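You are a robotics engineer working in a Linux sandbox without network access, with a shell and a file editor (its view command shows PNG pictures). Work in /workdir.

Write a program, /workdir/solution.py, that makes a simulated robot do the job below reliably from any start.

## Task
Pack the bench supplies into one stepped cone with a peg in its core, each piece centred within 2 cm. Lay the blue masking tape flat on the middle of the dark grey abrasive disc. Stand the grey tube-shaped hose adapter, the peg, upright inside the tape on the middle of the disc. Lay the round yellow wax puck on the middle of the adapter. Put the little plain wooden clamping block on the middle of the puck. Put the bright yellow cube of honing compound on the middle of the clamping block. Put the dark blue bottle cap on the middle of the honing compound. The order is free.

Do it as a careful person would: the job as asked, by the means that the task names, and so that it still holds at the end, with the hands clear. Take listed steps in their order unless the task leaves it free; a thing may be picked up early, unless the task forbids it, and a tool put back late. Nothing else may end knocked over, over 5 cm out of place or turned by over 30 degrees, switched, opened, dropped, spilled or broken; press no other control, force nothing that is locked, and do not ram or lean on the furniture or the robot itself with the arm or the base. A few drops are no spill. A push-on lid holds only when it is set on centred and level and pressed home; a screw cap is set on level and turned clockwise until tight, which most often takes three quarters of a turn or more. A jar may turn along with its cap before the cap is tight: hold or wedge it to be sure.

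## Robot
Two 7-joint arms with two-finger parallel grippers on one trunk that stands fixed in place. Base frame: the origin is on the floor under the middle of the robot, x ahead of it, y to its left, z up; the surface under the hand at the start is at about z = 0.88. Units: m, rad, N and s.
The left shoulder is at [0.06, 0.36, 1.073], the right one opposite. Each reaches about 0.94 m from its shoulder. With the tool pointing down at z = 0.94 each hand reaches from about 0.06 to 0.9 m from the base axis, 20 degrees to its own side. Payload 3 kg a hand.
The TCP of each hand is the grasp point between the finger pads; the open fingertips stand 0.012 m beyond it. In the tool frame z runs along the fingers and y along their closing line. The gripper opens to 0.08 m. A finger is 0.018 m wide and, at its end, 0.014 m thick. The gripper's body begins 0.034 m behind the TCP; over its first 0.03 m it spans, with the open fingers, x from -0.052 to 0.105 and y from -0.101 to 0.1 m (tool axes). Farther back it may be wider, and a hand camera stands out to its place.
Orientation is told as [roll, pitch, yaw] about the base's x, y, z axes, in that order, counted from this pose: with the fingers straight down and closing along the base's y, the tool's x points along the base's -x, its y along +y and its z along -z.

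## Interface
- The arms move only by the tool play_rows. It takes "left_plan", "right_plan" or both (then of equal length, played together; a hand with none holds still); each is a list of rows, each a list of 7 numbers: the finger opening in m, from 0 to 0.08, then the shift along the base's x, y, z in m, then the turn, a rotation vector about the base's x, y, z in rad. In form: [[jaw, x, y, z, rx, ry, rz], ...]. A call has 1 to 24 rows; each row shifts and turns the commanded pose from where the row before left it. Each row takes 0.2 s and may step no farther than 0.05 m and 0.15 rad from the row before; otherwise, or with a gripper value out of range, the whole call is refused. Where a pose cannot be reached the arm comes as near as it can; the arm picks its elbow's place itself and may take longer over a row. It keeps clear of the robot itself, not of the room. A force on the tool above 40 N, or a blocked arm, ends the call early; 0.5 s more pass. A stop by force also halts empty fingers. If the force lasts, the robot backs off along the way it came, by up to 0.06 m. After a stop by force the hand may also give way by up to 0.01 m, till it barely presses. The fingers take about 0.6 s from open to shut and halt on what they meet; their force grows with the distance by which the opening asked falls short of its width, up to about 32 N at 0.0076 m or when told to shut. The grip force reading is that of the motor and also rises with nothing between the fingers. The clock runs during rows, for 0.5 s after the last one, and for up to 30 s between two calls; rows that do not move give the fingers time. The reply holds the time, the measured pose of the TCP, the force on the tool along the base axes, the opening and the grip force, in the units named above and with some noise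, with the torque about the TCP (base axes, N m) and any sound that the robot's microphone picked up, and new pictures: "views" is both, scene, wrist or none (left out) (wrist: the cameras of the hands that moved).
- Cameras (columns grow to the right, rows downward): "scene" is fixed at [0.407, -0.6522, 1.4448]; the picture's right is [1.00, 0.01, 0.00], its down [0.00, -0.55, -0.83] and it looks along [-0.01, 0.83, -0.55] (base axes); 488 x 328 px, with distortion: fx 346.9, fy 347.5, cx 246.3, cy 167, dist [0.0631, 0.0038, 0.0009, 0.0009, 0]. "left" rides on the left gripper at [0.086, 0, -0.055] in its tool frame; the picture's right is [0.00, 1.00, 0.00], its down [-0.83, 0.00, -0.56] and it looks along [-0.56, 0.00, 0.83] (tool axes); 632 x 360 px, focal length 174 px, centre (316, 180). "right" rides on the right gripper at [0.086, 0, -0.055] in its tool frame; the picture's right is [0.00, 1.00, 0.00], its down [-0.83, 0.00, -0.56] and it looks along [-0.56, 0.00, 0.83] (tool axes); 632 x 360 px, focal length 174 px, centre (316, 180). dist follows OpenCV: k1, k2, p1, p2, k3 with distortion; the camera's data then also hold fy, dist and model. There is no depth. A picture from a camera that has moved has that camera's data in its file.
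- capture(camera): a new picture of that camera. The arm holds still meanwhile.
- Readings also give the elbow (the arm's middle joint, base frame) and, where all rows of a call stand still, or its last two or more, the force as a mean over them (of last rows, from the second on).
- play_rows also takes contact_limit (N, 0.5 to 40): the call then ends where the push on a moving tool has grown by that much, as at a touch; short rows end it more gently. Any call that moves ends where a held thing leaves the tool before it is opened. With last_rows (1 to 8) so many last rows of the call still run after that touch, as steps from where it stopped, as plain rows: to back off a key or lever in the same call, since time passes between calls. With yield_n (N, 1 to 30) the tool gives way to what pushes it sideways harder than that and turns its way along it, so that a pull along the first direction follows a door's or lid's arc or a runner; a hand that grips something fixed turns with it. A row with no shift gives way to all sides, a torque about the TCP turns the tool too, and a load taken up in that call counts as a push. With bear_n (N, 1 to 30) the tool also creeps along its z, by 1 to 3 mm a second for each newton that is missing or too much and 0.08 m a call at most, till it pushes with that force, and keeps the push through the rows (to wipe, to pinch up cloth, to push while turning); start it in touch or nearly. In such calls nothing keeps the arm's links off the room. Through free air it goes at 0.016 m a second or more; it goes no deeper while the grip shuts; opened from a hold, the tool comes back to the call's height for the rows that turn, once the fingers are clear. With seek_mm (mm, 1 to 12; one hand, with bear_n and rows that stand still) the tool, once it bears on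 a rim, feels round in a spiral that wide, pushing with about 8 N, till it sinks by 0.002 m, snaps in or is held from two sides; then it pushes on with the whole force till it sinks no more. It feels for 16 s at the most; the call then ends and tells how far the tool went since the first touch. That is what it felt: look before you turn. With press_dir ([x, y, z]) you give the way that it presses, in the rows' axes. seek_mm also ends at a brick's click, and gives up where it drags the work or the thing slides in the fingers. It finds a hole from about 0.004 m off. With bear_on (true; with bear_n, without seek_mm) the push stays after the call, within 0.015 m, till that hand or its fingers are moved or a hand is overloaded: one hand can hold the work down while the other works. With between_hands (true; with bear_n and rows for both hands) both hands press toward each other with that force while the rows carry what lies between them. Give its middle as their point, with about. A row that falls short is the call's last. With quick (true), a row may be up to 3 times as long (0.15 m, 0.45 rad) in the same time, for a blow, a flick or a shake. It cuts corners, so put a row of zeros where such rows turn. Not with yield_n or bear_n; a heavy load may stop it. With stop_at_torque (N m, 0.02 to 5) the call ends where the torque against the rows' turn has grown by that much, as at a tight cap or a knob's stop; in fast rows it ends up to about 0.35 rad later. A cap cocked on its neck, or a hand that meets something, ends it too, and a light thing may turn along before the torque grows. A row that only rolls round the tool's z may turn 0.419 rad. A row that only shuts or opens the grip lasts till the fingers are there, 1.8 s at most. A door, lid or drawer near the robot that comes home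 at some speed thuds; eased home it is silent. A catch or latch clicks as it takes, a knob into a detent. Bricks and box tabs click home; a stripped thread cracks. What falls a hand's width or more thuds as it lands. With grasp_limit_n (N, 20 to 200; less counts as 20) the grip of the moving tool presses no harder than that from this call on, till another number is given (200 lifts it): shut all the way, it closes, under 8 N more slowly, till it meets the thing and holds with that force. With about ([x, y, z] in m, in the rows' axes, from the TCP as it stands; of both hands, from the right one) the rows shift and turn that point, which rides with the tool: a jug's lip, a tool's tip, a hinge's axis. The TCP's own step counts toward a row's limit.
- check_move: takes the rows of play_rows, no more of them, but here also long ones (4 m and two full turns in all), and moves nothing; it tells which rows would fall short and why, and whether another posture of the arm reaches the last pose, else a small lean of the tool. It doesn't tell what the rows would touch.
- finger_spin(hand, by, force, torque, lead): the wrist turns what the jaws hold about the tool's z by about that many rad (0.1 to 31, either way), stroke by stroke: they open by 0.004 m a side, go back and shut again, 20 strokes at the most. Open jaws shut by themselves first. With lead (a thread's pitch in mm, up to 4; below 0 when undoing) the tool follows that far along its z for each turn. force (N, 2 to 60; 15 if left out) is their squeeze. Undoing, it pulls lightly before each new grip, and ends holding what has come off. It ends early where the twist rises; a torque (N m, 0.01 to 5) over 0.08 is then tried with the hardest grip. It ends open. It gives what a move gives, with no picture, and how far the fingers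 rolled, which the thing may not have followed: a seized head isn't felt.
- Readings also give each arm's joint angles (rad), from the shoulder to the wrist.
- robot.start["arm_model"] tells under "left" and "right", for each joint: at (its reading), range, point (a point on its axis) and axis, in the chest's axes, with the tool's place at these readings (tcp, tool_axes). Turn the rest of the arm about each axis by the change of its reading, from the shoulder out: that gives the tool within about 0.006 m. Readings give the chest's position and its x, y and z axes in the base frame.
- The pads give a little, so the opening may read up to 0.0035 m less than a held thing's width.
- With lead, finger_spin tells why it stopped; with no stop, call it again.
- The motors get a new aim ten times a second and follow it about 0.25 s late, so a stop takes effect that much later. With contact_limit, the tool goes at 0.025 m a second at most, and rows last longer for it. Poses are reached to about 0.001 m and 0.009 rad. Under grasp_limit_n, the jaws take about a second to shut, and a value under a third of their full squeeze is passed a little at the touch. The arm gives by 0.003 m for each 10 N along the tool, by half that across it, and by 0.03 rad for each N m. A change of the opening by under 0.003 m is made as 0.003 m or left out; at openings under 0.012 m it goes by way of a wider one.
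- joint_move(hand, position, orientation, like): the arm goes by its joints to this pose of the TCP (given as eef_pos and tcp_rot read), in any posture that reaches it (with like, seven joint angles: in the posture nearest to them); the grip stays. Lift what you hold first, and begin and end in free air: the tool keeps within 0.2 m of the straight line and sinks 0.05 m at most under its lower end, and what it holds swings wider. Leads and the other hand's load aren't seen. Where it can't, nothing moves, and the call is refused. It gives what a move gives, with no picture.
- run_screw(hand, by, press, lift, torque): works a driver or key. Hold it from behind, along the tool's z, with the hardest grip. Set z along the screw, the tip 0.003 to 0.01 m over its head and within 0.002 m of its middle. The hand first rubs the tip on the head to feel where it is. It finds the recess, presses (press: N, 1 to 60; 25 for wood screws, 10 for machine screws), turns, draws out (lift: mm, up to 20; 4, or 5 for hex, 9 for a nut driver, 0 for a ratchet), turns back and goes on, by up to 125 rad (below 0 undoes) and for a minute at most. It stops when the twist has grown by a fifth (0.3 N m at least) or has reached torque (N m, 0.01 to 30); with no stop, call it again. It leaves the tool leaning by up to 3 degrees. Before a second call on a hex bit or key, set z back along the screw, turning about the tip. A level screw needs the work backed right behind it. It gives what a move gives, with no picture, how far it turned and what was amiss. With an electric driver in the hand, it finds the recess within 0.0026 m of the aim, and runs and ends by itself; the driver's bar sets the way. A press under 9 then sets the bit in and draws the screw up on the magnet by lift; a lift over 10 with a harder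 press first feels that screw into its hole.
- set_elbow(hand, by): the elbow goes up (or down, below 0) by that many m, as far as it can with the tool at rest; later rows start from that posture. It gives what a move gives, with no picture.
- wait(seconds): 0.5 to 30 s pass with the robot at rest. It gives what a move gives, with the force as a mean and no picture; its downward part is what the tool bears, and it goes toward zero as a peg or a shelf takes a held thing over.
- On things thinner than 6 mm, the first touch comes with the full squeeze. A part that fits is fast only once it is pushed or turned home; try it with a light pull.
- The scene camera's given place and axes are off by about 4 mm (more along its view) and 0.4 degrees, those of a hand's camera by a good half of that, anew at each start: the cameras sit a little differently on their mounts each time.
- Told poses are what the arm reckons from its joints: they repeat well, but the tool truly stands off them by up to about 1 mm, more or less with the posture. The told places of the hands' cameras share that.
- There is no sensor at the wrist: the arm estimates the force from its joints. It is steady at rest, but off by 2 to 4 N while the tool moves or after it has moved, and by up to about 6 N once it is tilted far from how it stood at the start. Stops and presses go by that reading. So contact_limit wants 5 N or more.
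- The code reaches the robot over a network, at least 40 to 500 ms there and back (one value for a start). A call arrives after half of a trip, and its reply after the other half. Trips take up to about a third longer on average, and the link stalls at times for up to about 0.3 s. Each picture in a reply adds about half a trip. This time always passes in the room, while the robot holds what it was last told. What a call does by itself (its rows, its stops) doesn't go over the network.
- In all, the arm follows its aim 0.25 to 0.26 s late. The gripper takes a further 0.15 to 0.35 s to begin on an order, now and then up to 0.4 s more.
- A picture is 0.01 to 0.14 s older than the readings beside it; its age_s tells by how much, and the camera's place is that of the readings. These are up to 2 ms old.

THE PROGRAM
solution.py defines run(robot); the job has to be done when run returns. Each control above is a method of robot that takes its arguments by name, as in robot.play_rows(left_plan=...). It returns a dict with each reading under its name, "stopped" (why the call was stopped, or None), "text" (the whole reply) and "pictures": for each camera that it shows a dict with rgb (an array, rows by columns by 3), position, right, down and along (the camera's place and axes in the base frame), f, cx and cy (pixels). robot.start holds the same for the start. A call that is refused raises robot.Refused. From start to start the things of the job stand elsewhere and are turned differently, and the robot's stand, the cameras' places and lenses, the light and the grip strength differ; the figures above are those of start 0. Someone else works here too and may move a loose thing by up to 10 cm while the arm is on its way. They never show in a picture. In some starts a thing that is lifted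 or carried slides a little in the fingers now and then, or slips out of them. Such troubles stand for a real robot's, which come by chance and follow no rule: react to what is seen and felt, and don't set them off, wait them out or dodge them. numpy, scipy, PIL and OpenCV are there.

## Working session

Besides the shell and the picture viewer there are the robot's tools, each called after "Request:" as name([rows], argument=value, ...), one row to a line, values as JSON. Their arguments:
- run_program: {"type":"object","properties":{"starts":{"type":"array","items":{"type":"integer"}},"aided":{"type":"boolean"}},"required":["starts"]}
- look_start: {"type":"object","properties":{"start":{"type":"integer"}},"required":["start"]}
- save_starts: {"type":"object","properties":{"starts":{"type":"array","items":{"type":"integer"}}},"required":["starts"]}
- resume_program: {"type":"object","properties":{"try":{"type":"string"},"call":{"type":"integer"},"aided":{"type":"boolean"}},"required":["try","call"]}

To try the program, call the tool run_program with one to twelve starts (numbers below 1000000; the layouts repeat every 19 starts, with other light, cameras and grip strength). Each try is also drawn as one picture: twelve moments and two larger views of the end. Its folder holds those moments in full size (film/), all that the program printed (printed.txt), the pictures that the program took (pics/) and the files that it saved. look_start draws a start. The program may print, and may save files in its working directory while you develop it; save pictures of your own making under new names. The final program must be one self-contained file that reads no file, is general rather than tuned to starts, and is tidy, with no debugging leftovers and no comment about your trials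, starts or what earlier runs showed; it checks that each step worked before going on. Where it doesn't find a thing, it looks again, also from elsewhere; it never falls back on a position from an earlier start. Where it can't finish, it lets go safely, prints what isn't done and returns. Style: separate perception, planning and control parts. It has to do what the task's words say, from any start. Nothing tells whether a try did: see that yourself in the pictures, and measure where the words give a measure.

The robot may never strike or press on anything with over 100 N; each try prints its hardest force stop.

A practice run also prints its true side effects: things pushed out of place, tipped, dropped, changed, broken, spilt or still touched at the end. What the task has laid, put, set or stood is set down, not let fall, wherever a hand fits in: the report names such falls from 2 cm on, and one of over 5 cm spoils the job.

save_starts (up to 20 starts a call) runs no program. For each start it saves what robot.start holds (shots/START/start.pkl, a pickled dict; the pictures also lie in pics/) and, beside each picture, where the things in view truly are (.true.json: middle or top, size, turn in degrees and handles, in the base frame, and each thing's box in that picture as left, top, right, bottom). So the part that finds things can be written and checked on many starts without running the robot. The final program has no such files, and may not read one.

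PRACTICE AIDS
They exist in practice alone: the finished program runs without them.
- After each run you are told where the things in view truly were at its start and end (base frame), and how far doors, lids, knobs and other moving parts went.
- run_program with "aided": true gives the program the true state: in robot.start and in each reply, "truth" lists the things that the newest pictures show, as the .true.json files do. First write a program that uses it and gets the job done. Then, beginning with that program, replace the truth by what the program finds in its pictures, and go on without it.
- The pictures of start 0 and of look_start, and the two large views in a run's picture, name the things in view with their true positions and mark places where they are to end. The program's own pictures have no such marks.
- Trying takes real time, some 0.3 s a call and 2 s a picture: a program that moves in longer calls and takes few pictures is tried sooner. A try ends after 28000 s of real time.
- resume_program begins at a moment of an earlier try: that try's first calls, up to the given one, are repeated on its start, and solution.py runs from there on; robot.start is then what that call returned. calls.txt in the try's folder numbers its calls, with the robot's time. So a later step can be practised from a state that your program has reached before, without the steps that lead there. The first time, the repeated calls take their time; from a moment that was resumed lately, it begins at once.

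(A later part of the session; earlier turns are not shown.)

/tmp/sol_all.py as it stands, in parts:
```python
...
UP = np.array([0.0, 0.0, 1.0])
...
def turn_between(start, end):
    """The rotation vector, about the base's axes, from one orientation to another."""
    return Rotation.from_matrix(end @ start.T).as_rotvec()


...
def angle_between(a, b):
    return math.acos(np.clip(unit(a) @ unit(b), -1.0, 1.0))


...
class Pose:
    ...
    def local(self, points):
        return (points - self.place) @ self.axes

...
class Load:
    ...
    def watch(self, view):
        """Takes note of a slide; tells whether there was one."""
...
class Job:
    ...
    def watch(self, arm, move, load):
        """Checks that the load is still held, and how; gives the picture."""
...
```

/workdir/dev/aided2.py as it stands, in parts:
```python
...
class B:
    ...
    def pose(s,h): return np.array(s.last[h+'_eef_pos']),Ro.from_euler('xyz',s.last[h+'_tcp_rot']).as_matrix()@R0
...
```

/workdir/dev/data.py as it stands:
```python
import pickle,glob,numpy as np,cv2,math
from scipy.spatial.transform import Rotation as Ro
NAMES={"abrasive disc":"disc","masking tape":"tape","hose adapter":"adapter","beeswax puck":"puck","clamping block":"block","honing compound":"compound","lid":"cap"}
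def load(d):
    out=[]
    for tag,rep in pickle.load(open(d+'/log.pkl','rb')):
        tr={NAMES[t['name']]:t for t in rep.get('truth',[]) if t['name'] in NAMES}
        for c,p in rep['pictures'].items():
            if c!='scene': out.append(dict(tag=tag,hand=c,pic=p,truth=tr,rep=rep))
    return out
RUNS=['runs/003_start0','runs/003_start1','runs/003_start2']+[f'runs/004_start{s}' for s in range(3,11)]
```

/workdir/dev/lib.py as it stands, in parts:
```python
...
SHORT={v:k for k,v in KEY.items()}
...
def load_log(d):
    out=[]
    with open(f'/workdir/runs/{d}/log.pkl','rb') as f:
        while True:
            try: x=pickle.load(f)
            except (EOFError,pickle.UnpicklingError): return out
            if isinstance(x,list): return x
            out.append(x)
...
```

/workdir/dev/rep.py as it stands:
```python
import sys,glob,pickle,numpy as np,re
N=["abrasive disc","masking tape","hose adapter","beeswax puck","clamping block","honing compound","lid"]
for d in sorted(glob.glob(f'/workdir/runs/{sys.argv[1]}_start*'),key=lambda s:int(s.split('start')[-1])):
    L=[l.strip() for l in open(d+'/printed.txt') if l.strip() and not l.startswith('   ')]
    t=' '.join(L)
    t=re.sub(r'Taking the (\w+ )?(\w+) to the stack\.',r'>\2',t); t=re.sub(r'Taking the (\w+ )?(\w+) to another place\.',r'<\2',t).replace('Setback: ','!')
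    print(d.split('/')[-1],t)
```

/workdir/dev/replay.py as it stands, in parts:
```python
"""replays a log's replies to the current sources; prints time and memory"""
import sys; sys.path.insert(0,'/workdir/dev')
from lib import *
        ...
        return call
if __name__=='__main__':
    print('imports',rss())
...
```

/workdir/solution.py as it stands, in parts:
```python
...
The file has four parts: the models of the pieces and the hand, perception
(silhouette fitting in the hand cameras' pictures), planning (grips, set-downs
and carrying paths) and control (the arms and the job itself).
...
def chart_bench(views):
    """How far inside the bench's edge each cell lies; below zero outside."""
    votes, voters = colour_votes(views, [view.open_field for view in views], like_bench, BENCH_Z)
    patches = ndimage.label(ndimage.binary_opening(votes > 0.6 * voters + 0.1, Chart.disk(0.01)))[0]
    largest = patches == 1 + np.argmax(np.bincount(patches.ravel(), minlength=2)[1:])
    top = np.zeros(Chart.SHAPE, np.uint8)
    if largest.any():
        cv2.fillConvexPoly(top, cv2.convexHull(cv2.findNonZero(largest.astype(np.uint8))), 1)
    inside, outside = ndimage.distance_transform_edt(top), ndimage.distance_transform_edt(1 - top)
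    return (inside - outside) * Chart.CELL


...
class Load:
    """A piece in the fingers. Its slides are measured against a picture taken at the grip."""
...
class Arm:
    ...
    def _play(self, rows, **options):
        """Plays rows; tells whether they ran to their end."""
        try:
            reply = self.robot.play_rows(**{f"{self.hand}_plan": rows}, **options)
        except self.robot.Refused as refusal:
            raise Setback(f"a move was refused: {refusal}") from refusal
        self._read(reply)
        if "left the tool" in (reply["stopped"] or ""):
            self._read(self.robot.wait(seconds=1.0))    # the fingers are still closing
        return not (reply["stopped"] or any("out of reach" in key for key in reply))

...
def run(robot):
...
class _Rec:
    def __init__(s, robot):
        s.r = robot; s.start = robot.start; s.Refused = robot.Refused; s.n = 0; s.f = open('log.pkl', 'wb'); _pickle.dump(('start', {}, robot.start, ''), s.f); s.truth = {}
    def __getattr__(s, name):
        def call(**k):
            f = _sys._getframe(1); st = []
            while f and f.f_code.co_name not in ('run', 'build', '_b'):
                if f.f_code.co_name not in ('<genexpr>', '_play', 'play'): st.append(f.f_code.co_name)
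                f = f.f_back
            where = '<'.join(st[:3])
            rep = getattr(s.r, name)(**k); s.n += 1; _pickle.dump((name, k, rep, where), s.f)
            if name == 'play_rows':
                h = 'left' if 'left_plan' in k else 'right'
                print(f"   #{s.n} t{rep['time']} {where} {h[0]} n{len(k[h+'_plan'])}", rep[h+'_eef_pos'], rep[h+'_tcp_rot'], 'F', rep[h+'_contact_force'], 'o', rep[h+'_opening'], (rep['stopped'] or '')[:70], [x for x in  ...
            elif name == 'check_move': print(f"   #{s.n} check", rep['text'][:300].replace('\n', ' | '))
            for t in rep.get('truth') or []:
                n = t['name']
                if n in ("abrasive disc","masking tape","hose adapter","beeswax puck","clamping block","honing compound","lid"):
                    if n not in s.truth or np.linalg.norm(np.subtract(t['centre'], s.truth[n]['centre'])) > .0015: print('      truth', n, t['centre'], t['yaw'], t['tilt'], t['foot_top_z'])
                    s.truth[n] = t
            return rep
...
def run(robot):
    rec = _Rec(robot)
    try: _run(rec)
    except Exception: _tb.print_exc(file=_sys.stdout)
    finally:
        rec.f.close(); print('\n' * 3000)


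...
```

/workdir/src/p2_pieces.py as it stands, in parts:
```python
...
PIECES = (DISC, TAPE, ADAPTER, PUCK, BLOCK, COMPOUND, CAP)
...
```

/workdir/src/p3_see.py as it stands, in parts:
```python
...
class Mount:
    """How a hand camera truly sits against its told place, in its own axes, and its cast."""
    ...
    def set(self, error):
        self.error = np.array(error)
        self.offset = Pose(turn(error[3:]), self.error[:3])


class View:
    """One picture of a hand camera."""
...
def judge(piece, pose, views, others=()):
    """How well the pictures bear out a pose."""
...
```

Request:
run_program(starts=[36,38,41,43,46], aided=true)

```text
start 36: the program ran to its end; ended at 837 s after 516 calls; force stops 0; side effects: none; picture: runs/017_start36/film.png
truly, at the start (base frame, m): masking tape middle [0.5, 0.159, 0.892], turned -90.0 degrees; abrasive disc middle [0.529, -0.004, 0.884], turned -16.0 degrees; hose adapter middle [0.506, 0.497, 0.925], turned 24.0 degrees; beeswax puck middle [0.446, -0.209, 0.891], turned -150.0 degrees; clamping block middle [0.814, -0.106, 0.893], turned 101.0 degrees; honing compound middle [0.421, -0.341, 0.893], turned -172.0 degrees; lid middle [0.58, -0.291, 0.888], turned -90.0 degrees; worn carbide insert middle [0.679, 0.27, 0.954], turned -108.0 degrees; walnut panel middle [0.709, -0.251, 0.889], turned -90.0 degrees; helical cutterhead middle [0.679, 0.28, 0.923], turned -90.0 degrees; sanding block middle [0.684, -0.411, 0.895], turned -5.0 degrees; cutterhead cradle middle [0.679, 0.27, 0.903], turned -90.0 degrees; wax tin lid middle [0.604, -0.511, 0.916], turned -90.0 degrees; carbide insert middle [0.662, 0.07, 0.885], turned -90.0 degrees; beech blank middle [0.474, -0.491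, 0.9], turned -85.0 degrees; carbide insert middle [0.686, 0.07, 0.885], turned -72.0 degrees
truly, at the end (base frame, m): masking tape middle [0.528, -0.004, 0.901], turned -90.0 degrees; abrasive disc middle [0.529, -0.004, 0.884], turned -16.0 degrees; hose adapter middle [0.53, -0.004, 0.934], turned -6.0 degrees; beeswax puck middle [0.528, -0.005, 0.99], turned -150.0 degrees; clamping block middle [0.527, -0.006, 1.014], turned 132.0 degrees; honing compound middle [0.528, -0.008, 1.04], turned -51.0 degrees; lid middle [0.529, -0.005, 1.061], turned 113.0 degrees; beech blank middle [0.474, -0.491, 0.9], turned -85.0 degrees; wax tin lid middle [0.604, -0.511, 0.916], turned -90.0 degrees; wax tin middle [0.604, -0.511, 0.899], turned -90.0 degrees; wooden mallet middle [0.594, -0.671, 0.91], turned 2.0 degrees; waterstone middle [0.674, 0.56, 0.898], turned -90.0 degrees; sanding block middle [0.684, -0.411, 0.895], turned -5.0 degrees

start 38: the program ran to its end; ended at 636 s after 398 calls; force stops 0; side effects: none; picture: runs/017_start38/film.png
truly, at the start (base frame, m): masking tape middle [0.469, 0.234, 0.892], turned 14.0 degrees; abrasive disc middle [0.45, 0.047, 0.884], turned -90.0 degrees; hose adapter middle [0.462, 0.4, 0.925], turned -14.0 degrees; beeswax puck middle [0.392, -0.128, 0.891], turned -52.0 degrees; clamping block middle [0.712, -0.071, 0.893], turned 19.0 degrees; honing compound middle [0.52, -0.067, 0.893], turned -3.0 degrees; lid middle [0.53, -0.233, 0.888], turned -90.0 degrees; worn carbide insert middle [0.629, 0.22, 0.954], turned -108.0 degrees; insert screw middle [0.629, 0.22, 0.951], turned -90.0 degrees; helical cutterhead middle [0.629, 0.23, 0.923], turned -90.0 degrees; waterstone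 middle [0.624, 0.51, 0.898], turned -90.0 degrees; walnut panel middle [0.659, -0.193, 0.889], turned -90.0 degrees; cutterhead cradle middle [0.629, 0.22, 0.903], turned -90.0 degrees; sanding block middle [0.634, -0.353, 0.895], turned -5.0 degrees; brass brush middle [0.711, 0.219, 0.889], turned -87.0 degrees; bench dog middle [0.784, 0.269, 0.891], turned -10.0 degrees
truly, at the end (base frame, m): masking tape middle [0.45, 0.048, 0.901], turned 14.0 degrees; abrasive disc middle [0.45, 0.047, 0.884], turned -90.0 degrees; hose adapter middle [0.45, 0.048, 0.934], turned -44.0 degrees; beeswax puck middle [0.449, 0.049, 0.99], turned -52.0 degrees; clamping block middle [0.448, 0.05, 1.014], turned -41.0 degrees; honing compound middle [0.449, 0.048, 1.04], turned -32.0 degrees; lid middle [0.452, 0.047, 1.061], turned -166.0 degrees; beech blank middle [0.424, -0.433, 0.9], turned -85.0 degrees; wax tin lid middle [0.554, -0.453, 0.916], turned -90.0 degrees; wax tin middle [0.554, -0.453, 0.899], turned -90.0 degrees; wooden mallet middle [0.544, -0.613, 0.91], turned 2.0 degrees; waterstone middle [0.624, 0.51, 0.898], turned -90.0 degrees; sanding block middle [0.634, -0.353, 0.895], turned -5.0 degrees; bench chisel middle [0.709, 0.504, 0.891], turned 180.0 degrees

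start 41: the program ran to its end; ended at 749 s after 389 calls; force stops 0; side effects: none; picture: runs/017_start41/film.png
truly, at the start (base frame, m): masking tape middle [0.418, 0.177, 0.892], turned -172.0 degrees; abrasive disc middle [0.45, -0.064, 0.884], turned -5.0 degrees; hose adapter middle [0.327, 0.418, 0.925], turned -124.0 degrees; beeswax puck middle [0.364, -0.422, 0.891], turned -80.0 degrees; clamping block middle [0.613, -0.167, 0.893], turned -11.0 degrees; honing compound middle [0.312, -0.226, 0.893], turned 2.0 degrees; lid middle [0.48, -0.361, 0.888], turned -90.0 degrees; worn carbide insert middle [0.579, 0.17, 0.954], turned -108.0 degrees; helical cutterhead middle [0.579, 0.18, 0.923], turned -90.0 degrees; walnut panel middle [0.609, -0.321, 0.889], turned -90.0 degrees; cutterhead cradle middle [0.579, 0.17, 0.903], turned -90.0 degrees; sanding block middle [0.584, -0.481, 0.895], turned -5.0 degrees; brass brush middle [0.661, 0.169, 0.889], turned -87.0 degrees; bench dog middle [0.734, 0.219, 0.891], turned -10.0 degrees; wax tin lid middle [0.504, -0.581, 0.916], turned -90.0 degrees; bench dog middle [0.742, 0.059, 0.891], turned 5.0 degrees
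truly, at the end (base frame, m): masking tape middle [0.448, -0.065, 0.901], turned -177.0 degrees; abrasive disc middle [0.45, -0.064, 0.884], turned -5.0 degrees; hose adapter middle [0.449, -0.064, 0.934], turned 176.0 degrees; beeswax puck middle [0.452, -0.067, 0.99], turned 36.0 degrees; clamping block middle [0.45, -0.067, 1.014], turned -10.0 degrees; honing compound middle [0.449, -0.064, 1.04], turned 31.0 degrees; lid middle [0.448, -0.065, 1.061], turned 1.0 degrees; beech blank middle [0.374, -0.561, 0.9], turned -85.0 degrees; wax tin lid middle [0.504, -0.581, 0.916], turned -90.0 degrees; wax tin middle [0.504, -0.581, 0.899], turned -90.0 degrees; sanding block middle [0.584, -0.481, 0.895], turned -5.0 degrees; waterstone middle [0.574, 0.46, 0.898], turned -90.0 degrees; wooden mallet middle [0.494, -0.741, 0.91], turned 2.0 degrees; pine board middle [0.465, 0.84, 0.894], turned -90.0 degrees; bench chisel middle [0.659, 0.454, 0.891], turned 180.0 degrees; walnut panel middle [0.609, -0.321, 0.889], turned -90.0 degrees

start 43: the program ran to its end; ended at 601 s after 301 calls; force stops 0; side effects: none; picture: runs/017_start43/film.png
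truly, at the start (base frame, m): masking tape middle [0.435, 0.098, 0.892], turned 99.0 degrees; abrasive disc middle [0.514, -0.095, 0.884], turned -85.0 degrees; hose adapter middle [0.484, 0.323, 0.925], turned -164.0 degrees; beeswax puck middle [0.707, -0.164, 0.891], turned -159.0 degrees; clamping block middle [0.415, -0.31, 0.893], turned 71.0 degrees; honing compound middle [0.556, -0.282, 0.893], turned -106.0 degrees; lid middle [0.58, -0.336, 0.888], turned -90.0 degrees; worn carbide insert middle [0.679, 0.22, 0.954], turned -108.0 degrees; helical cutterhead middle [0.679, 0.23, 0.923], turned -90.0 degrees; cutterhead cradle middle [0.679, 0.22, 0.903], turned -90.0 degrees; carbide insert middle [0.662, 0.02, 0.885], turned -90.0 degrees; carbide insert middle [0.686, 0.02, 0.885], turned -72.0 degrees; insert tray middle [0.674, 0.0, 0.888], turned -90.0 degrees; carbide insert middle [0.662, -0.02, 0.885], turned -81.0 degrees; brass brush middle [0.761, 0.219, 0.889], turned -87.0 degrees; star wrench middle [0.79, 0.01, 0.889], turned -90.0 degrees
truly, at the end (base frame, m): masking tape middle [0.513, -0.096, 0.901], turned 100.0 degrees; abrasive disc middle [0.514, -0.095, 0.884], turned -85.0 degrees; hose adapter middle [0.514, -0.095, 0.934], turned 166.0 degrees; beeswax puck middle [0.512, -0.095, 0.99], turned -69.0 degrees; clamping block middle [0.513, -0.095, 1.014], turned -168.0 degrees; honing compound middle [0.513, -0.096, 1.04], turned -78.0 degrees; lid middle [0.512, -0.096, 1.061], turned -60.0 degrees; beech blank middle [0.474, -0.536, 0.9], turned -85.0 degrees; wax tin lid middle [0.604, -0.556, 0.916], turned -90.0 degrees; wax tin middle [0.604, -0.556, 0.899], turned -90.0 degrees; waterstone middle [0.674, 0.51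, 0.898], turned -90.0 degrees; wooden mallet middle [0.594, -0.716, 0.91], turned 2.0 degrees; sanding block middle [0.684, -0.456, 0.895], turned -5.0 degrees

start 46: the program ran to its end; ended at 2146 s after 1210 calls; force stops 0; side effects: rust spray/cap on the floor; picture: runs/017_start46/film.png
truly, at the start (base frame, m): masking tape middle [0.508, 0.29, 0.892], turned 179.0 degrees; abrasive disc middle [0.382, -0.025, 0.884], turned 93.0 degrees; hose adapter middle [0.462, 0.463, 0.925], turned -141.0 degrees; beeswax puck middle [0.451, -0.159, 0.891], turned 79.0 degrees; clamping block middle [0.624, -0.123, 0.893], turned 0.0 degrees; honing compound middle [0.435, -0.29, 0.893], turned 21.0 degrees; lid middle [0.53, -0.315, 0.888], turned -90.0 degrees; worn carbide insert middle [0.629, 0.22, 0.954], turned -108.0 degrees; walnut panel middle [0.659, -0.275, 0.889], turned -90.0 degrees; helical cutterhead middle [0.629, 0.23, 0.923], turned -90.0 degrees; sanding block middle [0.634, -0.435, 0.895], turned -5.0 degrees; cutterhead cradle middle [0.629, 0.22, 0.903], turned -90.0 degrees; wax tin lid middle [0.554, -0.535, 0.916], turned -90.0 degrees; wax tin middle [0.554, -0.535, 0.899], turned -90.0 degrees; brass brush middle [0.711, 0.219, 0.889], turned -87.0 degrees; carbide insert middle [0.612, 0.02, 0.885], turned -90.0 degrees
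truly, at the end (base frame, m): masking tape middle [0.477, 0.264, 0.892], turned 166.0 degrees; abrasive disc middle [0.382, -0.025, 0.884], turned 93.0 degrees; hose adapter middle [0.421, -0.213, 0.925], turned 160.0 degrees; beeswax puck middle [0.607, -0.121, 0.891], turned 49.0 degrees; clamping block middle [0.516, -0.161, 0.893], turned 26.0 degrees; honing compound middle [0.435, 0.16, 0.893], turned 62.0 degrees; lid middle [0.1, -0.349, 0.008], turned 54.0 degrees; beech blank middle [0.424, -0.515, 0.9], turned -85.0 degrees; wax tin lid middle [0.554, -0.535, 0.916], turned -90.0 degrees; wax tin middle [0.554, -0.535, 0.899], turned -90.0 degrees; waterstone middle [0.624, 0.51, 0.898], turned -90.0 degrees; wooden mallet middle [0.544, -0.695, 0.91], turned 2.0 degrees; sanding block middle [0.634, -0.435, 0.895], turned -5.0 degrees; bench chisel middle [0.709, 0.504, 0.891], turned 180.0 degrees
```

```bash
cd /workdir && python3 dev/rep.py 017 | sed 's/The [a-z ]* has slid in the fingers\./~/g; s/Looking from where the hand is: the \(left\|right\) hand did not reach its place./(look)/g'
```

```text
017_start36 >tape >adapter >puck >block LIED clamping block <block >block ~ !the hand was held up with the clamping block. (look) (look) (look) ENDS clamping block [0.027 0.032] 1 -> -1 !the hand was held up with the clamping block. <block >block ~ ENDS clamping block [0.017 0.015 0.016 0.017] 1 -> 1 >block ENDS clamping block [0.019 0.017 0.02  0.019] 1 -> 1 >compound >cap LIED bottle cap <cap ~ ~ ~ >cap ENDS bottle cap [0.136 0.164 0.181 0.189] 1 -> -1 <cap ~ >cap ENDS bottle cap [0.15  0.211 0.22  0.179] 1 -> -1 <cap ~ ~ ~ !the bottle cap did not touch down where it should. !the bottle cap did not touch down where it should. >cap ENDS bottle cap [0.008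 0.008 0.009 0.009] 1 -> 1 ENDS bottle cap [0.009 0.006 0.007 0.01 ] 1 -> 1 The stack is complete.
017_start38 >tape >adapter >puck >block LIED clamping block <block >block ~ ENDS clamping block [0.047 0.044 0.047 0.047] 1 -> -1 <block >block ~ ENDS clamping block [0.016 0.015 0.015 0.021] 1 -> 1 >block ENDS clamping block [0.019 0.016 0.016 0.017] 1 -> 1 >compound >cap LIED bottle cap <cap ~ >cap ENDS bottle cap [0.177 0.219 0.21  0.189] 1 -> -1 <cap ~ >cap ~ ENDS bottle cap [0.008 0.006 0.012 0.009] 1 -> 1 ENDS bottle cap [0.007 0.006 0.009 0.012] 1 -> 1 The stack is complete.
017_start41 >tape >adapter >puck ~ >block LIED clamping block <block >block ENDS clamping block [0.042 0.044 0.048 0.05 ] 1 -> -1 <block >block ENDS clamping block [0.017 0.016 0.016 0.02 ] 1 -> 1 >compound >cap LIED bottle cap <cap ~ ~ >cap ~ ENDS bottle cap [0.224 0.176 0.206 0.15 ] 1 -> -1 <cap ~ >cap ENDS bottle cap [0.02  0.014 0.019 0.023] 1 -> 1 ENDS bottle cap [0.017 0.013 0.014 0.021] 1 -> 1 The stack is complete.
017_start43 >tape >adapter >puck >block LIED clamping block <block >block ENDS clamping block [0.037 0.036 0.04  0.038] 1 -> -1 <block >block ENDS clamping block [0.018 0.013 0.016 0.016] 1 -> 1 >compound >cap LIED bottle cap <cap !the right hand did not reach its place. <cap !the right hand did not reach its place. <cap !the right hand did not reach its place. <cap !the right hand did not reach its place. <cap !the right hand did not reach its place. <cap !the right hand did not reach its place. <cap !the right hand did not reach its place. <cap !the right hand did not reach its place. <cap !the right hand did not reach its place. <cap !the right hand did not reach its place. <cap !the right hand did not reach its place. <cap !the right hand did not reach its place. <cap !the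 right hand did not reach its place. <cap !the right hand did not reach its place. <cap !the right hand did not reach its place. <cap !the right hand did not reach its place. <cap !the right hand did not reach its place. <cap !the right hand did not reach its place. <cap !the right hand did not reach its place. <cap !the right hand did not reach its place. <cap !the right hand did not reach its place. <cap !the right hand did not reach its place. <cap !the right hand did not reach its place. <cap !the right hand did not reach its place. <cap !the right hand did not reach its place. <cap !the right hand did not reach its place. Not done: bottle cap.
017_start46 >tape >adapter >puck >block LIED clamping block <block ~ ~ >block !the clamping block is not where it was. >block !the clamping block is not where it was. >block ENDS clamping block [0.047 0.045 0.045 0.05 ] 1 -> -1 <block >block ~ ENDS clamping block [0.021 0.016 0.014 0.017] 1 -> 1 >block ENDS clamping block [0.019 0.016 0.015 0.019] 1 -> 1 >compound >cap LIED bottle cap <cap !the bottle cap slipped out of the fingers. >cap ENDS bottle cap [0.161 0.225 0.163 0.202] 1 -> -1 <cap ~ >cap ~ <compound ENDS clamping block [0.017 0.016] 1 -> 1 !the honing compound slipped out of the fingers. >compound ~ <compound <block <puck <adapter <tape <cap !the bottle cap is not where it was. Searching for bottle cap. Searching for bottle cap. >tape >adapter >puck >block ENDS clamping block [0.016 0.013 0.017 0.015] 1 -> 1 >compound <compound <block <puck <adapter <tape <cap !the bottle cap is not where it was. Searching for bottle cap. Searching for bottle cap. >tape ~ >adapter >puck >block ENDS clamping block [0.016 0.014 0.017 0.015] 1 -> 1 >compound <compound <block <puck <adapter <tape <cap !the bottle cap is not where it was.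 Not done: masking tape, hose adapter, wax puck, clamping block, honing compound, bottle cap.
```

```bash
cd /workdir && echo == 43; grep -v '^$' runs/017_start43/printed.txt | awk '/LIED bottle/{p=1} p' | grep -v 'confirm' | head -12 | cut -c1-330; echo == 36; grep -v '^$' runs/017_start36/printed.txt | grep -v 'confirm' | grep -B9 -A16 -m1 "out of reach" | cut -c1-260
```

```text
== 43
LIED bottle cap
   #274 check every row is in reach
Taking the bottle cap to another place.
Setback: the right hand did not reach its place.
   #275 check every row is in reach
Taking the bottle cap to another place.
Setback: the right hand did not reach its place.
   #276 check every row is in reach
Taking the bottle cap to another place.
Setback: the right hand did not reach its place.
   #277 check every row is in reach
Taking the bottle cap to another place.
== 36
   #139 t237.7 follow<withdraw<deliver l n8 [0.5384, -0.0472, 1.0905] [0.006, 0.841, -1.377] F [0.6, -0.1, -0.3] o 0.0498  
   #140 t238.9 set_jaw<withdraw<deliver l n1 [0.5391, -0.0468, 1.0903] [0.003, 0.843, -1.375] F [1.0, 0.6, -0.2] o 0.0578  
   #142 check every row is in reach
Taking the clamping block to the stack.
   #143 t243.2 follow<travel<take l n15 [0.5219, 0.0365, 1.1274] [0.009, -0.942, -1.379] F [0.8, 1.4, -0.5] o 0.0578  
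   #144 t244.0 set_jaw<take<transfer l n1 [0.5217, 0.036, 1.1274] [0.009, -0.942, -1.379] F [0.6, 1.1, -0.3] o 0.0578  
   #146 t245.8 follow<reach_round<take l n5 [0.5222, 0.0358, 1.056] [0.009, -0.944, -1.389] F [0.1, 1.5, -0.6] o 0.0578  
   #148 t248.9 follow<reach_round<take l n12 [0.5308, -0.0033, 1.0273] [-0.012, -0.939, -1.38] F [0.5, 1.5, -0.6] o 0.0578  
   #149 t250.6 set_jaw<take<transfer l n1 [0.5307, -0.0035, 1.0273] [-0.012, -0.939, -1.38] F [0.6, 1.3, -0.5] o 0.0399  
   #151 t254.0 follow<carry<deliver l n14 [0.5301, -0.0063, 1.0475] [-0.004, 0.326, -1.368] F [-0.5, -0.2, -1.4] o 0.0397  ['left hand out of reach, approached as far as the arm can']
      truth clamping block [0.53, -0.005, 1.044] -79.0 163 [1.024, 1.063]
The clamping block has slid in the fingers.
   #153 t255.1 follow<carry<deliver l n11 [0.5303, -0.0058, 1.0582] [-0.005, 0.325, -1.368] F [-0.5, 0.0, -1.1] o 0.0397  ['left hand out of reach, approached as far as the arm can']
      truth clamping block [0.53, -0.004, 1.054] -79.0 162 [1.034, 1.074]
Setback: the hand was held up with the clamping block.
   #155 t257.6 follow<sink_till_touch<abandon l n24 [0.5302, -0.0058, 1.0244] [-0.005, 0.325, -1.368] F [0.2, 0.5, 1.2] o 0.0397 stopped in row 9 (left hand): the force on the tool changed by as much 
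      truth clamping block [0.53, -0.004, 1.021] -79.0 163 [1.001, 1.04]
   #156 t258.7 set_jaw<withdraw<abandon l n1 [0.5302, -0.0058, 1.0243] [-0.005, 0.325, -1.368] F [-0.2, 0.7, 0.8] o 0.0498  
      truth clamping block [0.531, -0.006, 1.014] -78.0 180 [1.001, 1.027]
   #157 t259.7 follow<withdraw<abandon l n7 [0.5325, -0.0083, 1.0364] [-0.003, 0.321, -1.361] F [-0.1, 1.1, -0.9] o 0.0498  ['left hand out of reach, approached as far as the arm can']
   #158 t260.9 set_jaw<withdraw<abandon l n1 [0.5325, -0.0082, 1.0354] [-0.003, 0.321, -1.361] F [-0.1, 1.3, -0.5] o 0.0578  
   #159 t261.6 follow<travel<look_from l n11 [0.534, -0.0066, 1.0468] [-0.005, 0.321, -1.361] F [0.1, 0.5, -1.4] o 0.0578  ['left hand out of reach, approached as far as the arm can']
Looking from where the hand is: the left hand did not reach its place.
   #161 t262.5 follow<travel<look_from l n8 [0.5341, -0.0052, 1.0591] [0.0, 0.314, -1.351] F [-0.1, 0.4, -1.4] o 0.0578  ['left hand out of reach, approached as far as the arm can']
Looking from where the hand is: the left hand did not reach its place.
   #163 t267.1 follow<travel<look_from l n19 [0.4986, -0.0307, 1.1102] [0.0, 0.002, 0.637] F [0.6, 0.0, -0.8] o 0.0578  
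```

```bash
cd /workdir && grep -v '^$' runs/017_start46/printed.txt | awk '/LIED bottle/{p=1} p' | grep -v 'confirm.*SEEN\|travel\|check\|set_jaw' | head -95 | cut -c1-170 | sed 's/F \[[^]]*\]//; s/stopped in row \([0-9]*\) (.* hand)/stop\1/'
```

```text
LIED bottle cap
Taking the bottle cap to another place.
   #338 t551.8 follow<reach_round<take l n5 [0.4007, 0.0106, 1.0881] [0.005, -0.943, -2.084]  o 0.0477  
   #340 t554.0 follow<reach_round<take l n8 [0.3854, -0.016, 1.0687] [0.006, -0.941, -2.092]  o 0.0477  
   #343 t560.7 follow<carry<deliver l n16 [0.4557, 0.0546, 0.9519] [-0.674, -0.03, -0.988]  o 0.0288  
      truth lid [0.449, 0.05, 0.942] 32.0 61 [0.92, 0.965]
   #345 t563.6 follow<carry<deliver l n12 [0.4183, 0.1397, 0.9182] [-0.248, 0.574, -0.279]  o 0.0 stop10: the held thing left t
      truth lid [0.454, 0.105, 0.888] 162.0 180 [0.88, 0.896]
   #347 t566.9 follow<withdraw<transfer l n6 [0.4373, 0.1427, 0.9757] [-0.248, 0.574, -0.279]  o 0.0  
      find_fallen bottle cap q1.00 (array([0.454 , 0.1065, 0.888 ]), array([0., 0., 1.]))
Setback: the bottle cap slipped out of the fingers.
Taking the bottle cap to the stack.
   #362 t595.3 follow<reach_round<take l n6 [0.4542, 0.1069, 0.9253] [0.0, -0.004, -1.571]  o 0.0483  
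   #364 t597.5 follow<reach_round<take l n8 [0.4533, 0.1069, 0.8947] [-0.002, 0.005, -1.573]  o 0.0483  
   #367 t601.7 follow<carry<deliver l n8 [0.4257, 0.0596, 1.0385] [-0.005, 0.004, -1.377]  o 0.0288  
      truth lid [0.426, 0.058, 1.032] 174.0 180 [1.024, 1.04]
   #369 t604.0 follow<carry<deliver l n7 [0.3806, -0.0223, 1.0875] [0.005, 0.004, -1.045]  o 0.0288  
      truth lid [0.381, -0.024, 1.081] -167.0 180 [1.073, 1.089]
   #371 t605.8 follow<lower<deliver l n5 [0.3806, -0.0229, 1.0721] [-0.005, 0.005, -1.047]  o 0.0288  
      truth lid [0.381, -0.024, 1.066] -167.0 180 [1.058, 1.074]
   #372 t608.0 follow<lower<deliver l n17 [0.3806, -0.0222, 1.0672] [-0.004, 0.005, -1.047]  o 0.0288 stop8: the force on the too
      truth lid [0.381, -0.024, 1.061] -168.0 180 [1.053, 1.069]
   #374 t610.9 follow<withdraw<deliver l n6 [0.3807, -0.0216, 1.1284] [-0.004, 0.005, -1.047]  o 0.0387  
ENDS bottle cap [0.161 0.225 0.163 0.202] 1 -> -1
Taking the bottle cap to another place.
   #390 t642.7 follow<reach_round<take l n5 [0.4093, 0.0046, 1.0873] [-0.003, -0.939, -2.354]  o 0.0477  
   #392 t645.0 follow<reach_round<take l n8 [0.39, -0.0142, 1.0691] [-0.003, -0.939, -2.354]  o 0.0477  
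      confirm bottle cap GONE [ 0.3825 -0.0218  1.0606] q0.03
   #395 t650.9 follow<carry<deliver l n16 [0.4116, -0.2115, 1.0626] [0.332, 0.599, -2.424]  o 0.0282  
      truth lid [0.419, -0.211, 1.049] 114.0 88 [1.031, 1.066]
The bottle cap has slid in the fingers.
   #397 t653.4 follow<lower<deliver l n24 [0.4137, -0.2104, 1.0357] [0.351, 0.763, -2.363]  o 0.0282 stop9: the force on the too
      truth lid [0.423, -0.208, 1.023] 82.0 79 [1.005, 1.042]
   #398 t658.8 follow<lower<deliver l n24 [0.4133, -0.2099, 1.0116] [0.351, 0.763, -2.363]  o 0.0282  
      truth lid [0.423, -0.208, 0.999] 82.0 79 [0.981, 1.018]
   #399 t664.1 follow<lower<deliver l n24 [0.4132, -0.2104, 0.9883] [0.351, 0.763, -2.363]  o 0.0282  
      truth lid [0.422, -0.208, 0.976] 82.0 79 [0.957, 0.995]
   #400 t669.5 follow<lower<deliver l n24 [0.4134, -0.2106, 0.9645] [0.351, 0.763, -2.363]  o 0.0282  
      truth lid [0.423, -0.208, 0.952] 82.0 79 [0.933, 0.971]
   #401 t674.8 follow<lower<deliver l n24 [0.4131, -0.2107, 0.9403] [0.353, 0.763, -2.363]  o 0.0282  
      truth lid [0.422, -0.208, 0.928] 81.0 79 [0.909, 0.946]
   #402 t680.2 follow<lower<deliver l n24 [0.4132, -0.2108, 0.9165] [0.353, 0.763, -2.363]  o 0.0282  
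      truth lid [0.423, -0.208, 0.904] 81.0 79 [0.885, 0.923]
   #403 t683.3 follow<lower<deliver l n17 [0.4133, -0.2105, 0.9081] [0.351, 0.763, -2.363]  o 0.0282 stop13: the force on the too
      truth lid [0.423, -0.208, 0.896] 82.0 79 [0.877, 0.914]
   #404 t684.6 follow<lower<deliver l n9 [0.4132, -0.2105, 0.9081] [0.354, 0.765, -2.36]  o 0.0282 stop4: the force on the tool c
      truth lid [0.423, -0.206, 0.895] 125.0 90 [0.879, 0.911]
   #407 t687.7 follow<withdraw<deliver l n6 [0.3922, -0.2167, 0.9581] [0.353, 0.765, -2.36]  o 0.0381  
Taking the bottle cap to the stack.
   #416 t703.0 follow<reach_round<take r n7 [0.447, -0.1885, 0.9286] [0.0, 0.736, 0.59]  o 0.0477  
   #418 t705.3 follow<reach_round<take r n8 [0.4289, -0.2007, 0.9037] [0.0, 0.735, 0.599]  o 0.0477  
      truth lid [0.422, -0.205, 0.896] 124.0 90 [0.878, 0.915]
   #421 t710.4 follow<carry<deliver r n13 [0.427, -0.0937, 1.0537] [-0.012, -0.113, 0.609]  o 0.0288  
      truth lid [0.428, -0.094, 1.044] 56.0 42 [1.026, 1.062]
   #423 t712.9 follow<carry<deliver r n8 [0.3755, -0.0292, 1.0945] [-0.031, -0.834, 0.626]  o 0.0288  
      truth lid [0.381, -0.025, 1.087] 51.0 1 [1.079, 1.096]
The bottle cap has slid in the fingers.
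   #425 t714.9 follow<lower<deliver r n6 [0.3706, -0.0319, 1.072] [-0.033, -0.733, 0.621]  o 0.0288  
      truth lid [0.376, -0.028, 1.064] 51.0 6 [1.054, 1.074]
   #426 t716.9 follow<lower<deliver r n18 [0.3709, -0.0314, 1.0703] [-0.028, -0.731, 0.62]  o 0.0288 stop7: the force on the too
      truth lid [0.376, -0.028, 1.062] 51.0 6 [1.053, 1.072]
   #427 t718.4 follow<lower<deliver r n16 [0.3708, -0.0315, 1.0702] [-0.024, -0.737, 0.618]  o 0.0288 stop4: the force on the to
      truth lid [0.185, -0.25, 0.645] 68.0 78 [0.628, 0.662]
   #430 t721.4 follow<withdraw<deliver r n6 [0.3527, -0.0433, 1.1243] [-0.021, -0.728, 0.614]  o 0.039  
      truth lid [0.1, -0.349, 0.008] 54.0 0 [0.0, 0.016]
      confirm bottle cap GONE [ 0.3803 -0.0228  1.0606] q0.00
      find_fallen bottle cap q0.87 (array([0.3514, 0.0162, 0.9015]), array([ 1.  ,  0.05, -0.06]))
Taking the honing compound to another place.
   #445 t751.0 follow<reach_round<take r n5 [0.3784, -0.0235, 1.0826] [0.005, -0.002, 0.859]  o 0.0538  
   #447 t753.7 follow<reach_round<take r n10 [0.3782, -0.023, 1.0406] [-0.002, 0.004, 0.867]  o 0.0538  
      truth honing compound [0.378, -0.023, 1.04] -40.0 0 [1.027, 1.053]
   #450 t757.5 follow<carry<deliver r n19 [0.4627, -0.0387, 1.0474] [0.0, 0.007, 0.696]  o 0.0 stop6: the held thing left the to
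      truth honing compound [0.556, -0.078, 0.898] -47.0 90 [0.88, 0.916]
   #452 t761.0 follow<withdraw<transfer r n7 [0.4617, -0.039, 1.1199] [0.0, 0.005, 0.697]  o 0.0  
      confirm hose adapter DOUBTFUL [ 0.3804 -0.0233  0.9336] q0.53
      find_fallen honing compound q0.98 (array([ 0.5559, -0.077 ,  0.897 ]), array([1., 0., 0.]))
ENDS clamping block [0.017 0.016] 1 -> 1
Setback: the honing compound slipped out of the fingers.
Taking the honing compound to the stack.
   #467 t793.8 follow<reach_round<take r n5 [0.5526, -0.0694, 0.9448] [0.0, -0.265, -1.077]  o 0.0544  
   #469 t796.6 follow<reach_round<take r n10 [0.5593, -0.0811, 0.906] [0.003, -0.256, -1.086]  o 0.0544  
   #472 t800.6 follow<carry<deliver r n7 [0.5349, -0.0362, 0.9243] [-0.362, -0.171, -0.534]  o 0.039  
      truth honing compound [0.529, -0.036, 0.917] 43.0 85 [0.892, 0.942]
   #474 t803.5 follow<carry<deliver r n10 [0.4771, -0.028, 1.0124] [-0.604, 0.248, -0.038]  o 0.039  
      truth honing compound [0.47, -0.032, 1.009] 48.0 61 [0.98, 1.038]
   #476 t807.1 follow<carry<deliver r n13 [0.3868, -0.0159, 1.0703] [-0.053, 1.063, 0.967]  o 0.0374  
      truth honing compound [0.385, -0.025, 1.07] 58.0 16 [1.05, 1.09]
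The honing compound has slid in the fingers.
   #478 t809.0 follow<lower<deliver r n6 [0.387, -0.0174, 1.0502] [-0.071, 1.103, 0.943]  o 0.0371  
      truth honing compound [0.386, -0.026, 1.05] 58.0 15 [1.031, 1.069]
   #479 t811.1 follow<lower<deliver r n17 [0.387, -0.0169, 1.0462] [-0.074, 1.103, 0.941]  o 0.0371 stop8: the force on the tool 
      truth honing compound [0.385, -0.026, 1.046] 58.0 14 [1.027, 1.065]
      truth honing compound [0.386, -0.024, 1.04] 58.0 0 [1.027, 1.053]
   #481 t814.0 follow<withdraw<deliver r n7 [0.4053, 0.0128, 1.0932] [-0.072, 1.1, 0.941]  o 0.047  
Taking the honing compound to another place.
```

```bash
cd /workdir && cat dev/replay.py; cat > dev/loads_data.py <<'E'
"""Replays aided runs with their own solution.py and saves each load's pictures with the true places."""
import sys,os,types,pickle,glob,io,contextlib,numpy as np
sys.path.insert(0,'/workdir/dev')
NAME={'masking tape':'masking tape','hose adapter':'hose adapter','wax puck':'beeswax puck','clamping block':'clamping block','honing compound':'honing compound','bottle cap':'lid'}
def load_log(d):
    out=[]
    with open(f'/workdir/runs/{d}/log.pkl','rb') as f:
        while True:
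            try: out.append(pickle.load(f))
            except (EOFError,pickle.UnpicklingError): return out
class Stop(BaseException): pass
def collect(run):
    log=load_log(run); os.makedirs(f'/tmp/rp/{run}',exist_ok=True); os.chdir(f'/tmp/rp/{run}')
    S=types.ModuleType('S'); sys.modules['S']=S
    src=open(f'/workdir/runs/{run}/solution.py').read().replace("open('log.pkl', 'wb')","open('/dev/null', 'wb')").replace('_pickle.dump((name, k, rep, where), s.f)','0')
    exec(compile(src,'s','exec'),S.__dict__)
    class R:
        start=log[0][2]; i=0
        class Refused(Exception): pass
        def __getattr__(s,name):
            def call(**k):
                R.i+=1
                if R.i>=len(log) or log[R.i][0]!=name: raise Stop
                return log[R.i][2]
            return call
    out=[]; li,lw=S.Load.__init__,S.Load.watch
    def rec(load,view):
        rep=log[R.i][2]; h=log[R.i][1]['camera']; t=[t for t in rep.get('truth') or [] if t['name']==NAME[load.piece.name]]
        op=[l[2][h+'_opening'] for l in log[:R.i] if l[0] in('play_rows','wait')][-1]
        return dict(call=R.i,pic=rep['pictures'][h],err=view.mount.error.copy(),woods=list(view.mount.woods),tool=(view.tool.axes,view.tool.place),opening=op,truth=t[0] if t else None)
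    def i2(load,piece,pose,view):
        li(load,piece,pose,view); load.rec=dict(run=run,piece=piece.name,pose=(pose.axes,pose.place),views=[rec(load,view)]); out.append(load.rec)
    def w2(load,view): load.rec['views'].append(rec(load,view)); return lw(load,view)
    S.Load.__init__,S.Load.watch=i2,w2
    try:
        with contextlib.redirect_stdout(io.StringIO()): S.run(R())
    except Stop: pass
    pickle.dump(out,open(f'/tmp/loads_{run}.pkl','wb')); print(run,R.i,len(log),len(out),flush=True)
if __name__=='__main__':
    import multiprocessing as mp
    with mp.Pool(2,maxtasksperchild=1) as P: P.map(collect,sys.argv[1:],1)
E
OMP_NUM_THREADS=1 timeout 570 python3 dev/loads_data.py 017_start36 017_start38 017_start41 017_start46 017_start43 012_start28 012_start29 012_start30 012_start31 014_start32 014_start33 014_start34 014_start35
```

```text
"""replays a log's replies to the current sources; prints time and memory"""
import sys; sys.path.insert(0,'/workdir/dev')
from lib import *
import resource
base=0
class R:
    class Refused(Exception): pass
    def __init__(s,log): s.log=log; s.i=0; s.start=log[0][2]
    def __getattr__(s,name):
        def call(**k):
            s.i+=1
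            n,kk,rep,w=s.log[s.i]
            if n!=name: print('diverged at',s.i,n,name); raise SystemExit
            if base and s.i%40==0: print(s.i,'rss',rss()-base,'cpu',time.process_time())
            return rep
        return call
if __name__=='__main__':
    print('imports',rss())
    log=load_log(sys.argv[1]); base=rss(); print('with log',base)
    job=Job(R(log))
    try: job.build()
    finally: print('peak',resource.getrusage(0).ru_maxrss/1024-base,'cpu',time.process_time())
017_start38 398 399 15
017_start36 516 517 17
017_start41 389 390 14
017_start43 301 302 10
012_start28 391 392 12
017_start46 1210 1211 42
```

```bash
cd /workdir && (OMP_NUM_THREADS=1 nohup python3 dev/loads_data.py 012_start29 012_start30 012_start31 014_start32 014_start33 014_start34 014_start35 011_start24 011_start25 011_start26 011_start27 > /tmp/ld.txt 2>&1 &) ; cat > dev/loads_eval.py <<'E'
import sys; sys.path.insert(0,'/workdir/dev')
from lib import *
BY={p.name:p for p in PIECES}
def mk(r):
    m=Mount(); m.set(r['err']); m.woods=r['woods']; return View(r['pic'],m,Pose(*r['tool']),r['opening'])
def loads():
    for f in sorted(glob.glob('/tmp/loads_*.pkl')):
        for L in pickle.load(open(f,'rb')): yield L
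if __name__=='__main__':
  n=0; E=[]
  for L in loads():
    p=BY[L['piece']]; V=[mk(r) for r in L['views']]; ld=Load(p,Pose(*L['pose']),V[0])
    if not L['views'][0]['truth']: continue
    t0=V[0].tool.local(np.array(L['views'][0]['truth']['centre'])); b0=ld.in_tool.place.copy()
    q0=judge(p,V[0].tool@ld.seen,[V[0]]).quality
    for r,v in zip(L['views'][1:],V[1:]):
        if not r['truth']: continue
        old=ld.in_tool; qo=judge(p,v.tool@ld.seen,[v]).quality
        slid=ld.watch(v); qn=judge(p,v.tool@ld.seen,[v]).quality
        t=v.tool.local(np.array(r['truth']['centre'])); e=np.linalg.norm(ld.in_tool.place-b0-(t-t0)); n+=1; E.append(e)
        if (slid or e>.003 or np.linalg.norm(t-t0)>.003) and len(sys.argv)>1:
            print(L['run'][4:],r['call'],SHORT[p],'SLID' if slid else '-   ','lean%2.0f'%np.degrees(angle_between(v.tool.axes[:,2],-UP)),'q0 %.2f old %.2f new %.2f'%(q0,qo,qn),'true',np.round((t-t0)*1e3).astype(int),'est',np.round((ld.in_tool.place-b0)*1e3).astype(int),'rot%2.0f'%np.degrees(np.linalg.norm(turn_between(old.axes,ld.in_tool.axes))))
  E=np.array(E); print(n,'err>2,3,4,6mm',[(E>x).sum() for x in (.002,.003,.004,.006)])
E
python3 dev/loads_eval.py v
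```

```text
start28 155 cap SLID lean49 q0 0.06 old 0.40 new 0.53 true [0 1 1] est [-7 -5 11] rot16
start28 157 cap -    lean45 q0 0.06 old 0.56 new 0.56 true [0 0 0] est [-7 -5 11] rot 0
start28 194 cap SLID lean41 q0 0.16 old 0.59 new 0.95 true [0 0 1] est [-3  1  1] rot 2
start28 196 cap -    lean50 q0 0.16 old 0.99 new 0.99 true [0 0 0] est [-3  1  1] rot 0
start28 198 cap -    lean59 q0 0.16 old 0.93 new 0.93 true [0 0 0] est [-3  1  1] rot 0
start28 331 block SLID lean15 q0 0.94 old 0.79 new 0.84 true [ 0  0 -1] est [-1  0 -2] rot 8
start28 335 block SLID lean 8 q0 0.94 old 0.59 new 0.98 true [0 1 0] est [0 0 1] rot 8
start36 152 block SLID lean19 q0 0.75 old 0.60 new 0.99 true [ 0 -1  0] est [7 0 4] rot 2
start36 154 block -    lean19 q0 0.75 old 0.96 new 0.96 true [ 0 -1  0] est [7 0 4] rot 0
start36 197 block SLID lean36 q0 0.82 old 0.62 new 0.96 true [1 0 0] est [ 8 -1  5] rot 2
start36 199 block -    lean34 q0 0.82 old 1.00 new 1.00 true [0 0 0] est [ 8 -1  5] rot 0
start36 306 cap SLID lean11 q0 0.30 old 0.49 new 0.95 true [0 0 1] est [-5  0  0] rot14
start36 308 cap SLID lean23 q0 0.30 old 0.57 new 0.91 true [0 0 1] est [-2  0  1] rot12
start36 310 cap SLID lean40 q0 0.30 old 0.95 new 0.97 true [-1  0  1] est [-5 -1  2] rot 2
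start36 314 cap -    lean38 q0 0.30 old 0.97 new 0.97 true [0 1 1] est [-5 -1  2] rot 0
start36 364 cap SLID lean36 q0 0.34 old 0.48 new 0.96 true [ 1  0 -1] est [-6  0  0] rot15
start36 368 cap -    lean51 q0 0.34 old 0.88 new 0.88 true [ 0  0 -1] est [-6  0  0] rot 0
start36 423 cap SLID lean21 q0 0.11 old 0.35 new 0.68 true [0 1 0] est [-8 -5  3] rot10
start36 425 cap -    lean35 q0 0.11 old 0.77 new 0.77 true [ 0  0 -1] est [-8 -5  3] rot 0
start36 427 cap SLID lean48 q0 0.11 old 0.75 new 0.79 true [ 0  1 -1] est [-14  -3   7] rot 1
start36 431 cap -    lean48 q0 0.11 old 0.78 new 0.78 true [ 0  0 -1] est [-14  -3   7] rot 0
start36 433 cap -    lean48 q0 0.11 old 0.76 new 0.76 true [0 1 0] est [-14  -3   7] rot 0
start36 437 cap -    lean48 q0 0.11 old 0.79 new 0.79 true [ 0  0 -1] est [-14  -3   7] rot 0
start36 439 cap -    lean48 q0 0.11 old 0.73 new 0.73 true [0 1 0] est [-14  -3   7] rot 0
start36 443 cap -    lean48 q0 0.11 old 0.79 new 0.79 true [0 0 0] est [-14  -3   7] rot 0
start36 445 cap -    lean48 q0 0.11 old 0.81 new 0.81 true [ 0  0 -1] est [-14  -3   7] rot 0
start36 449 cap -    lean48 q0 0.11 old 0.77 new 0.77 true [0 1 0] est [-14  -3   7] rot 0
start36 451 cap -    lean48 q0 0.11 old 0.75 new 0.75 true [0 0 0] est [-14  -3   7] rot 0
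start36 455 cap SLID lean48 q0 0.11 old 0.86 new 0.82 true [ 0  0 -1] est [-19  -1  10] rot 3
start36 457 cap -    lean45 q0 0.11 old 0.65 new 0.65 true [ 0  1 -1] est [-19  -1  10] rot 0
start36 461 cap -    lean46 q0 0.11 old 0.71 new 0.71 true [0 1 0] est [-19  -1  10] rot 0
start38 150 block SLID lean36 q0 0.65 old 0.50 new 0.99 true [0 1 0] est [7 1 5] rot 1
start38 195 block SLID lean36 q0 0.78 old 0.64 new 1.00 true [1 0 0] est [6 0 4] rot 0
start38 295 cap SLID lean16 q0 0.07 old 0.65 new 0.83 true [1 0 0] est [0 0 2] rot 9
start38 348 cap SLID lean36 q0 0.26 old 0.49 new 0.89 true [0 0 0] est [-5  0 -1] rot13
start38 366 cap SLID lean27 q0 0.91 old 0.59 new 0.89 true [-1  0  0] est [-4  0  0] rot 6
start38 368 cap -    lean24 q0 0.91 old 0.97 new 0.97 true [0 1 0] est [-4  0  0] rot 0
start38 370 cap -    lean42 q0 0.91 old 0.09 new 0.09 true [0 1 0] est [-4  0  0] rot 0
start38 374 cap -    lean42 q0 0.91 old 0.10 new 0.10 true [-1  0  1] est [-4  0  0] rot 0
start41 87 puck SLID lean 0 q0 1.00 old 0.20 new 1.00 true [ 2  0 13] est [ 1  0 13] rot 0
start41 89 puck -    lean 0 q0 1.00 old 0.98 new 0.98 true [ 1 -1 13] est [ 1  0 13] rot 0
start41 91 puck -    lean 0 q0 1.00 old 0.95 new 0.95 true [ 1 -1 13] est [ 1  0 13] rot 0
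start41 153 block -    lean36 q0 0.95 old 0.05 new 0.05 true [-11   0  20] est [0 0 0] rot 0
start41 287 cap SLID lean10 q0 0.06 old 0.28 new 0.83 true [ 0  0 -1] est [-4  0 -1] rot12
start41 289 cap SLID lean27 q0 0.06 old 0.62 new 0.86 true [ 0 -1 -1] est [-2  0 -1] rot10
start41 309 cap SLID lean21 q0 0.82 old 0.82 new 0.98 true [ 0  0 -1] est [-3  0  1] rot 2
start41 311 cap -    lean 5 q0 0.82 old 0.97 new 0.97 true [ 0  1 -1] est [-3  0  1] rot 0
start41 313 cap -    lean46 q0 0.82 old 0.25 new 0.25 true [ 0  0 -1] est [-3  0  1] rot 0
start41 339 cap SLID lean17 q0 0.65 old 0.56 new 0.83 true [0 0 0] est [-4 -1  5] rot 1
start41 341 cap -    lean35 q0 0.65 old 0.85 new 0.85 true [0 0 0] est [-4 -1  5] rot 0
start41 345 cap -    lean35 q0 0.65 old 0.86 new 0.86 true [0 0 0] est [-4 -1  5] rot 0
start46 136 block SLID lean50 q0 0.75 old 0.69 new 0.87 true [0 0 0] est [-1  1  0] rot 6
start46 140 block SLID lean55 q0 0.75 old 0.82 new 0.80 true [1 0 0] est [1 1 1] rot 5
start46 240 block SLID lean36 q0 0.75 old 0.63 new 0.99 true [-1  0 -1] est [5 0 4] rot 1
start46 396 cap SLID lean39 q0 0.05 old 0.50 new 0.80 true [-2 -1  0] est [-9 -2  2] rot10
start46 405 cap -    lean47 q0 0.05 old 0.80 new 0.80 true [-2  0  0] est [-9 -2  2] rot 0
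start46 424 cap SLID lean48 q0 0.88 old 0.33 new 0.68 true [0 0 0] est [-5  1  1] rot 6
start46 428 cap -    lean42 q0 0.88 old 0.84 new 0.84 true [0 0 0] est [-5  1  1] rot 0
start46 477 compound SLID lean61 q0 0.96 old 0.71 new 0.86 true [-3 -3  1] est [-5  0  2] rot 2
start46 999 tape SLID lean 0 q0 1.00 old 0.17 new 1.00 true [ 1 -1  8] est [0 0 7] rot 1
start46 1001 tape -    lean 1 q0 1.00 old 1.00 new 1.00 true [ 1 -1  8] est [0 0 7] rot 0
249 err>2,3,4,6mm [np.int64(55), np.int64(48), np.int64(38), np.int64(31)]
```

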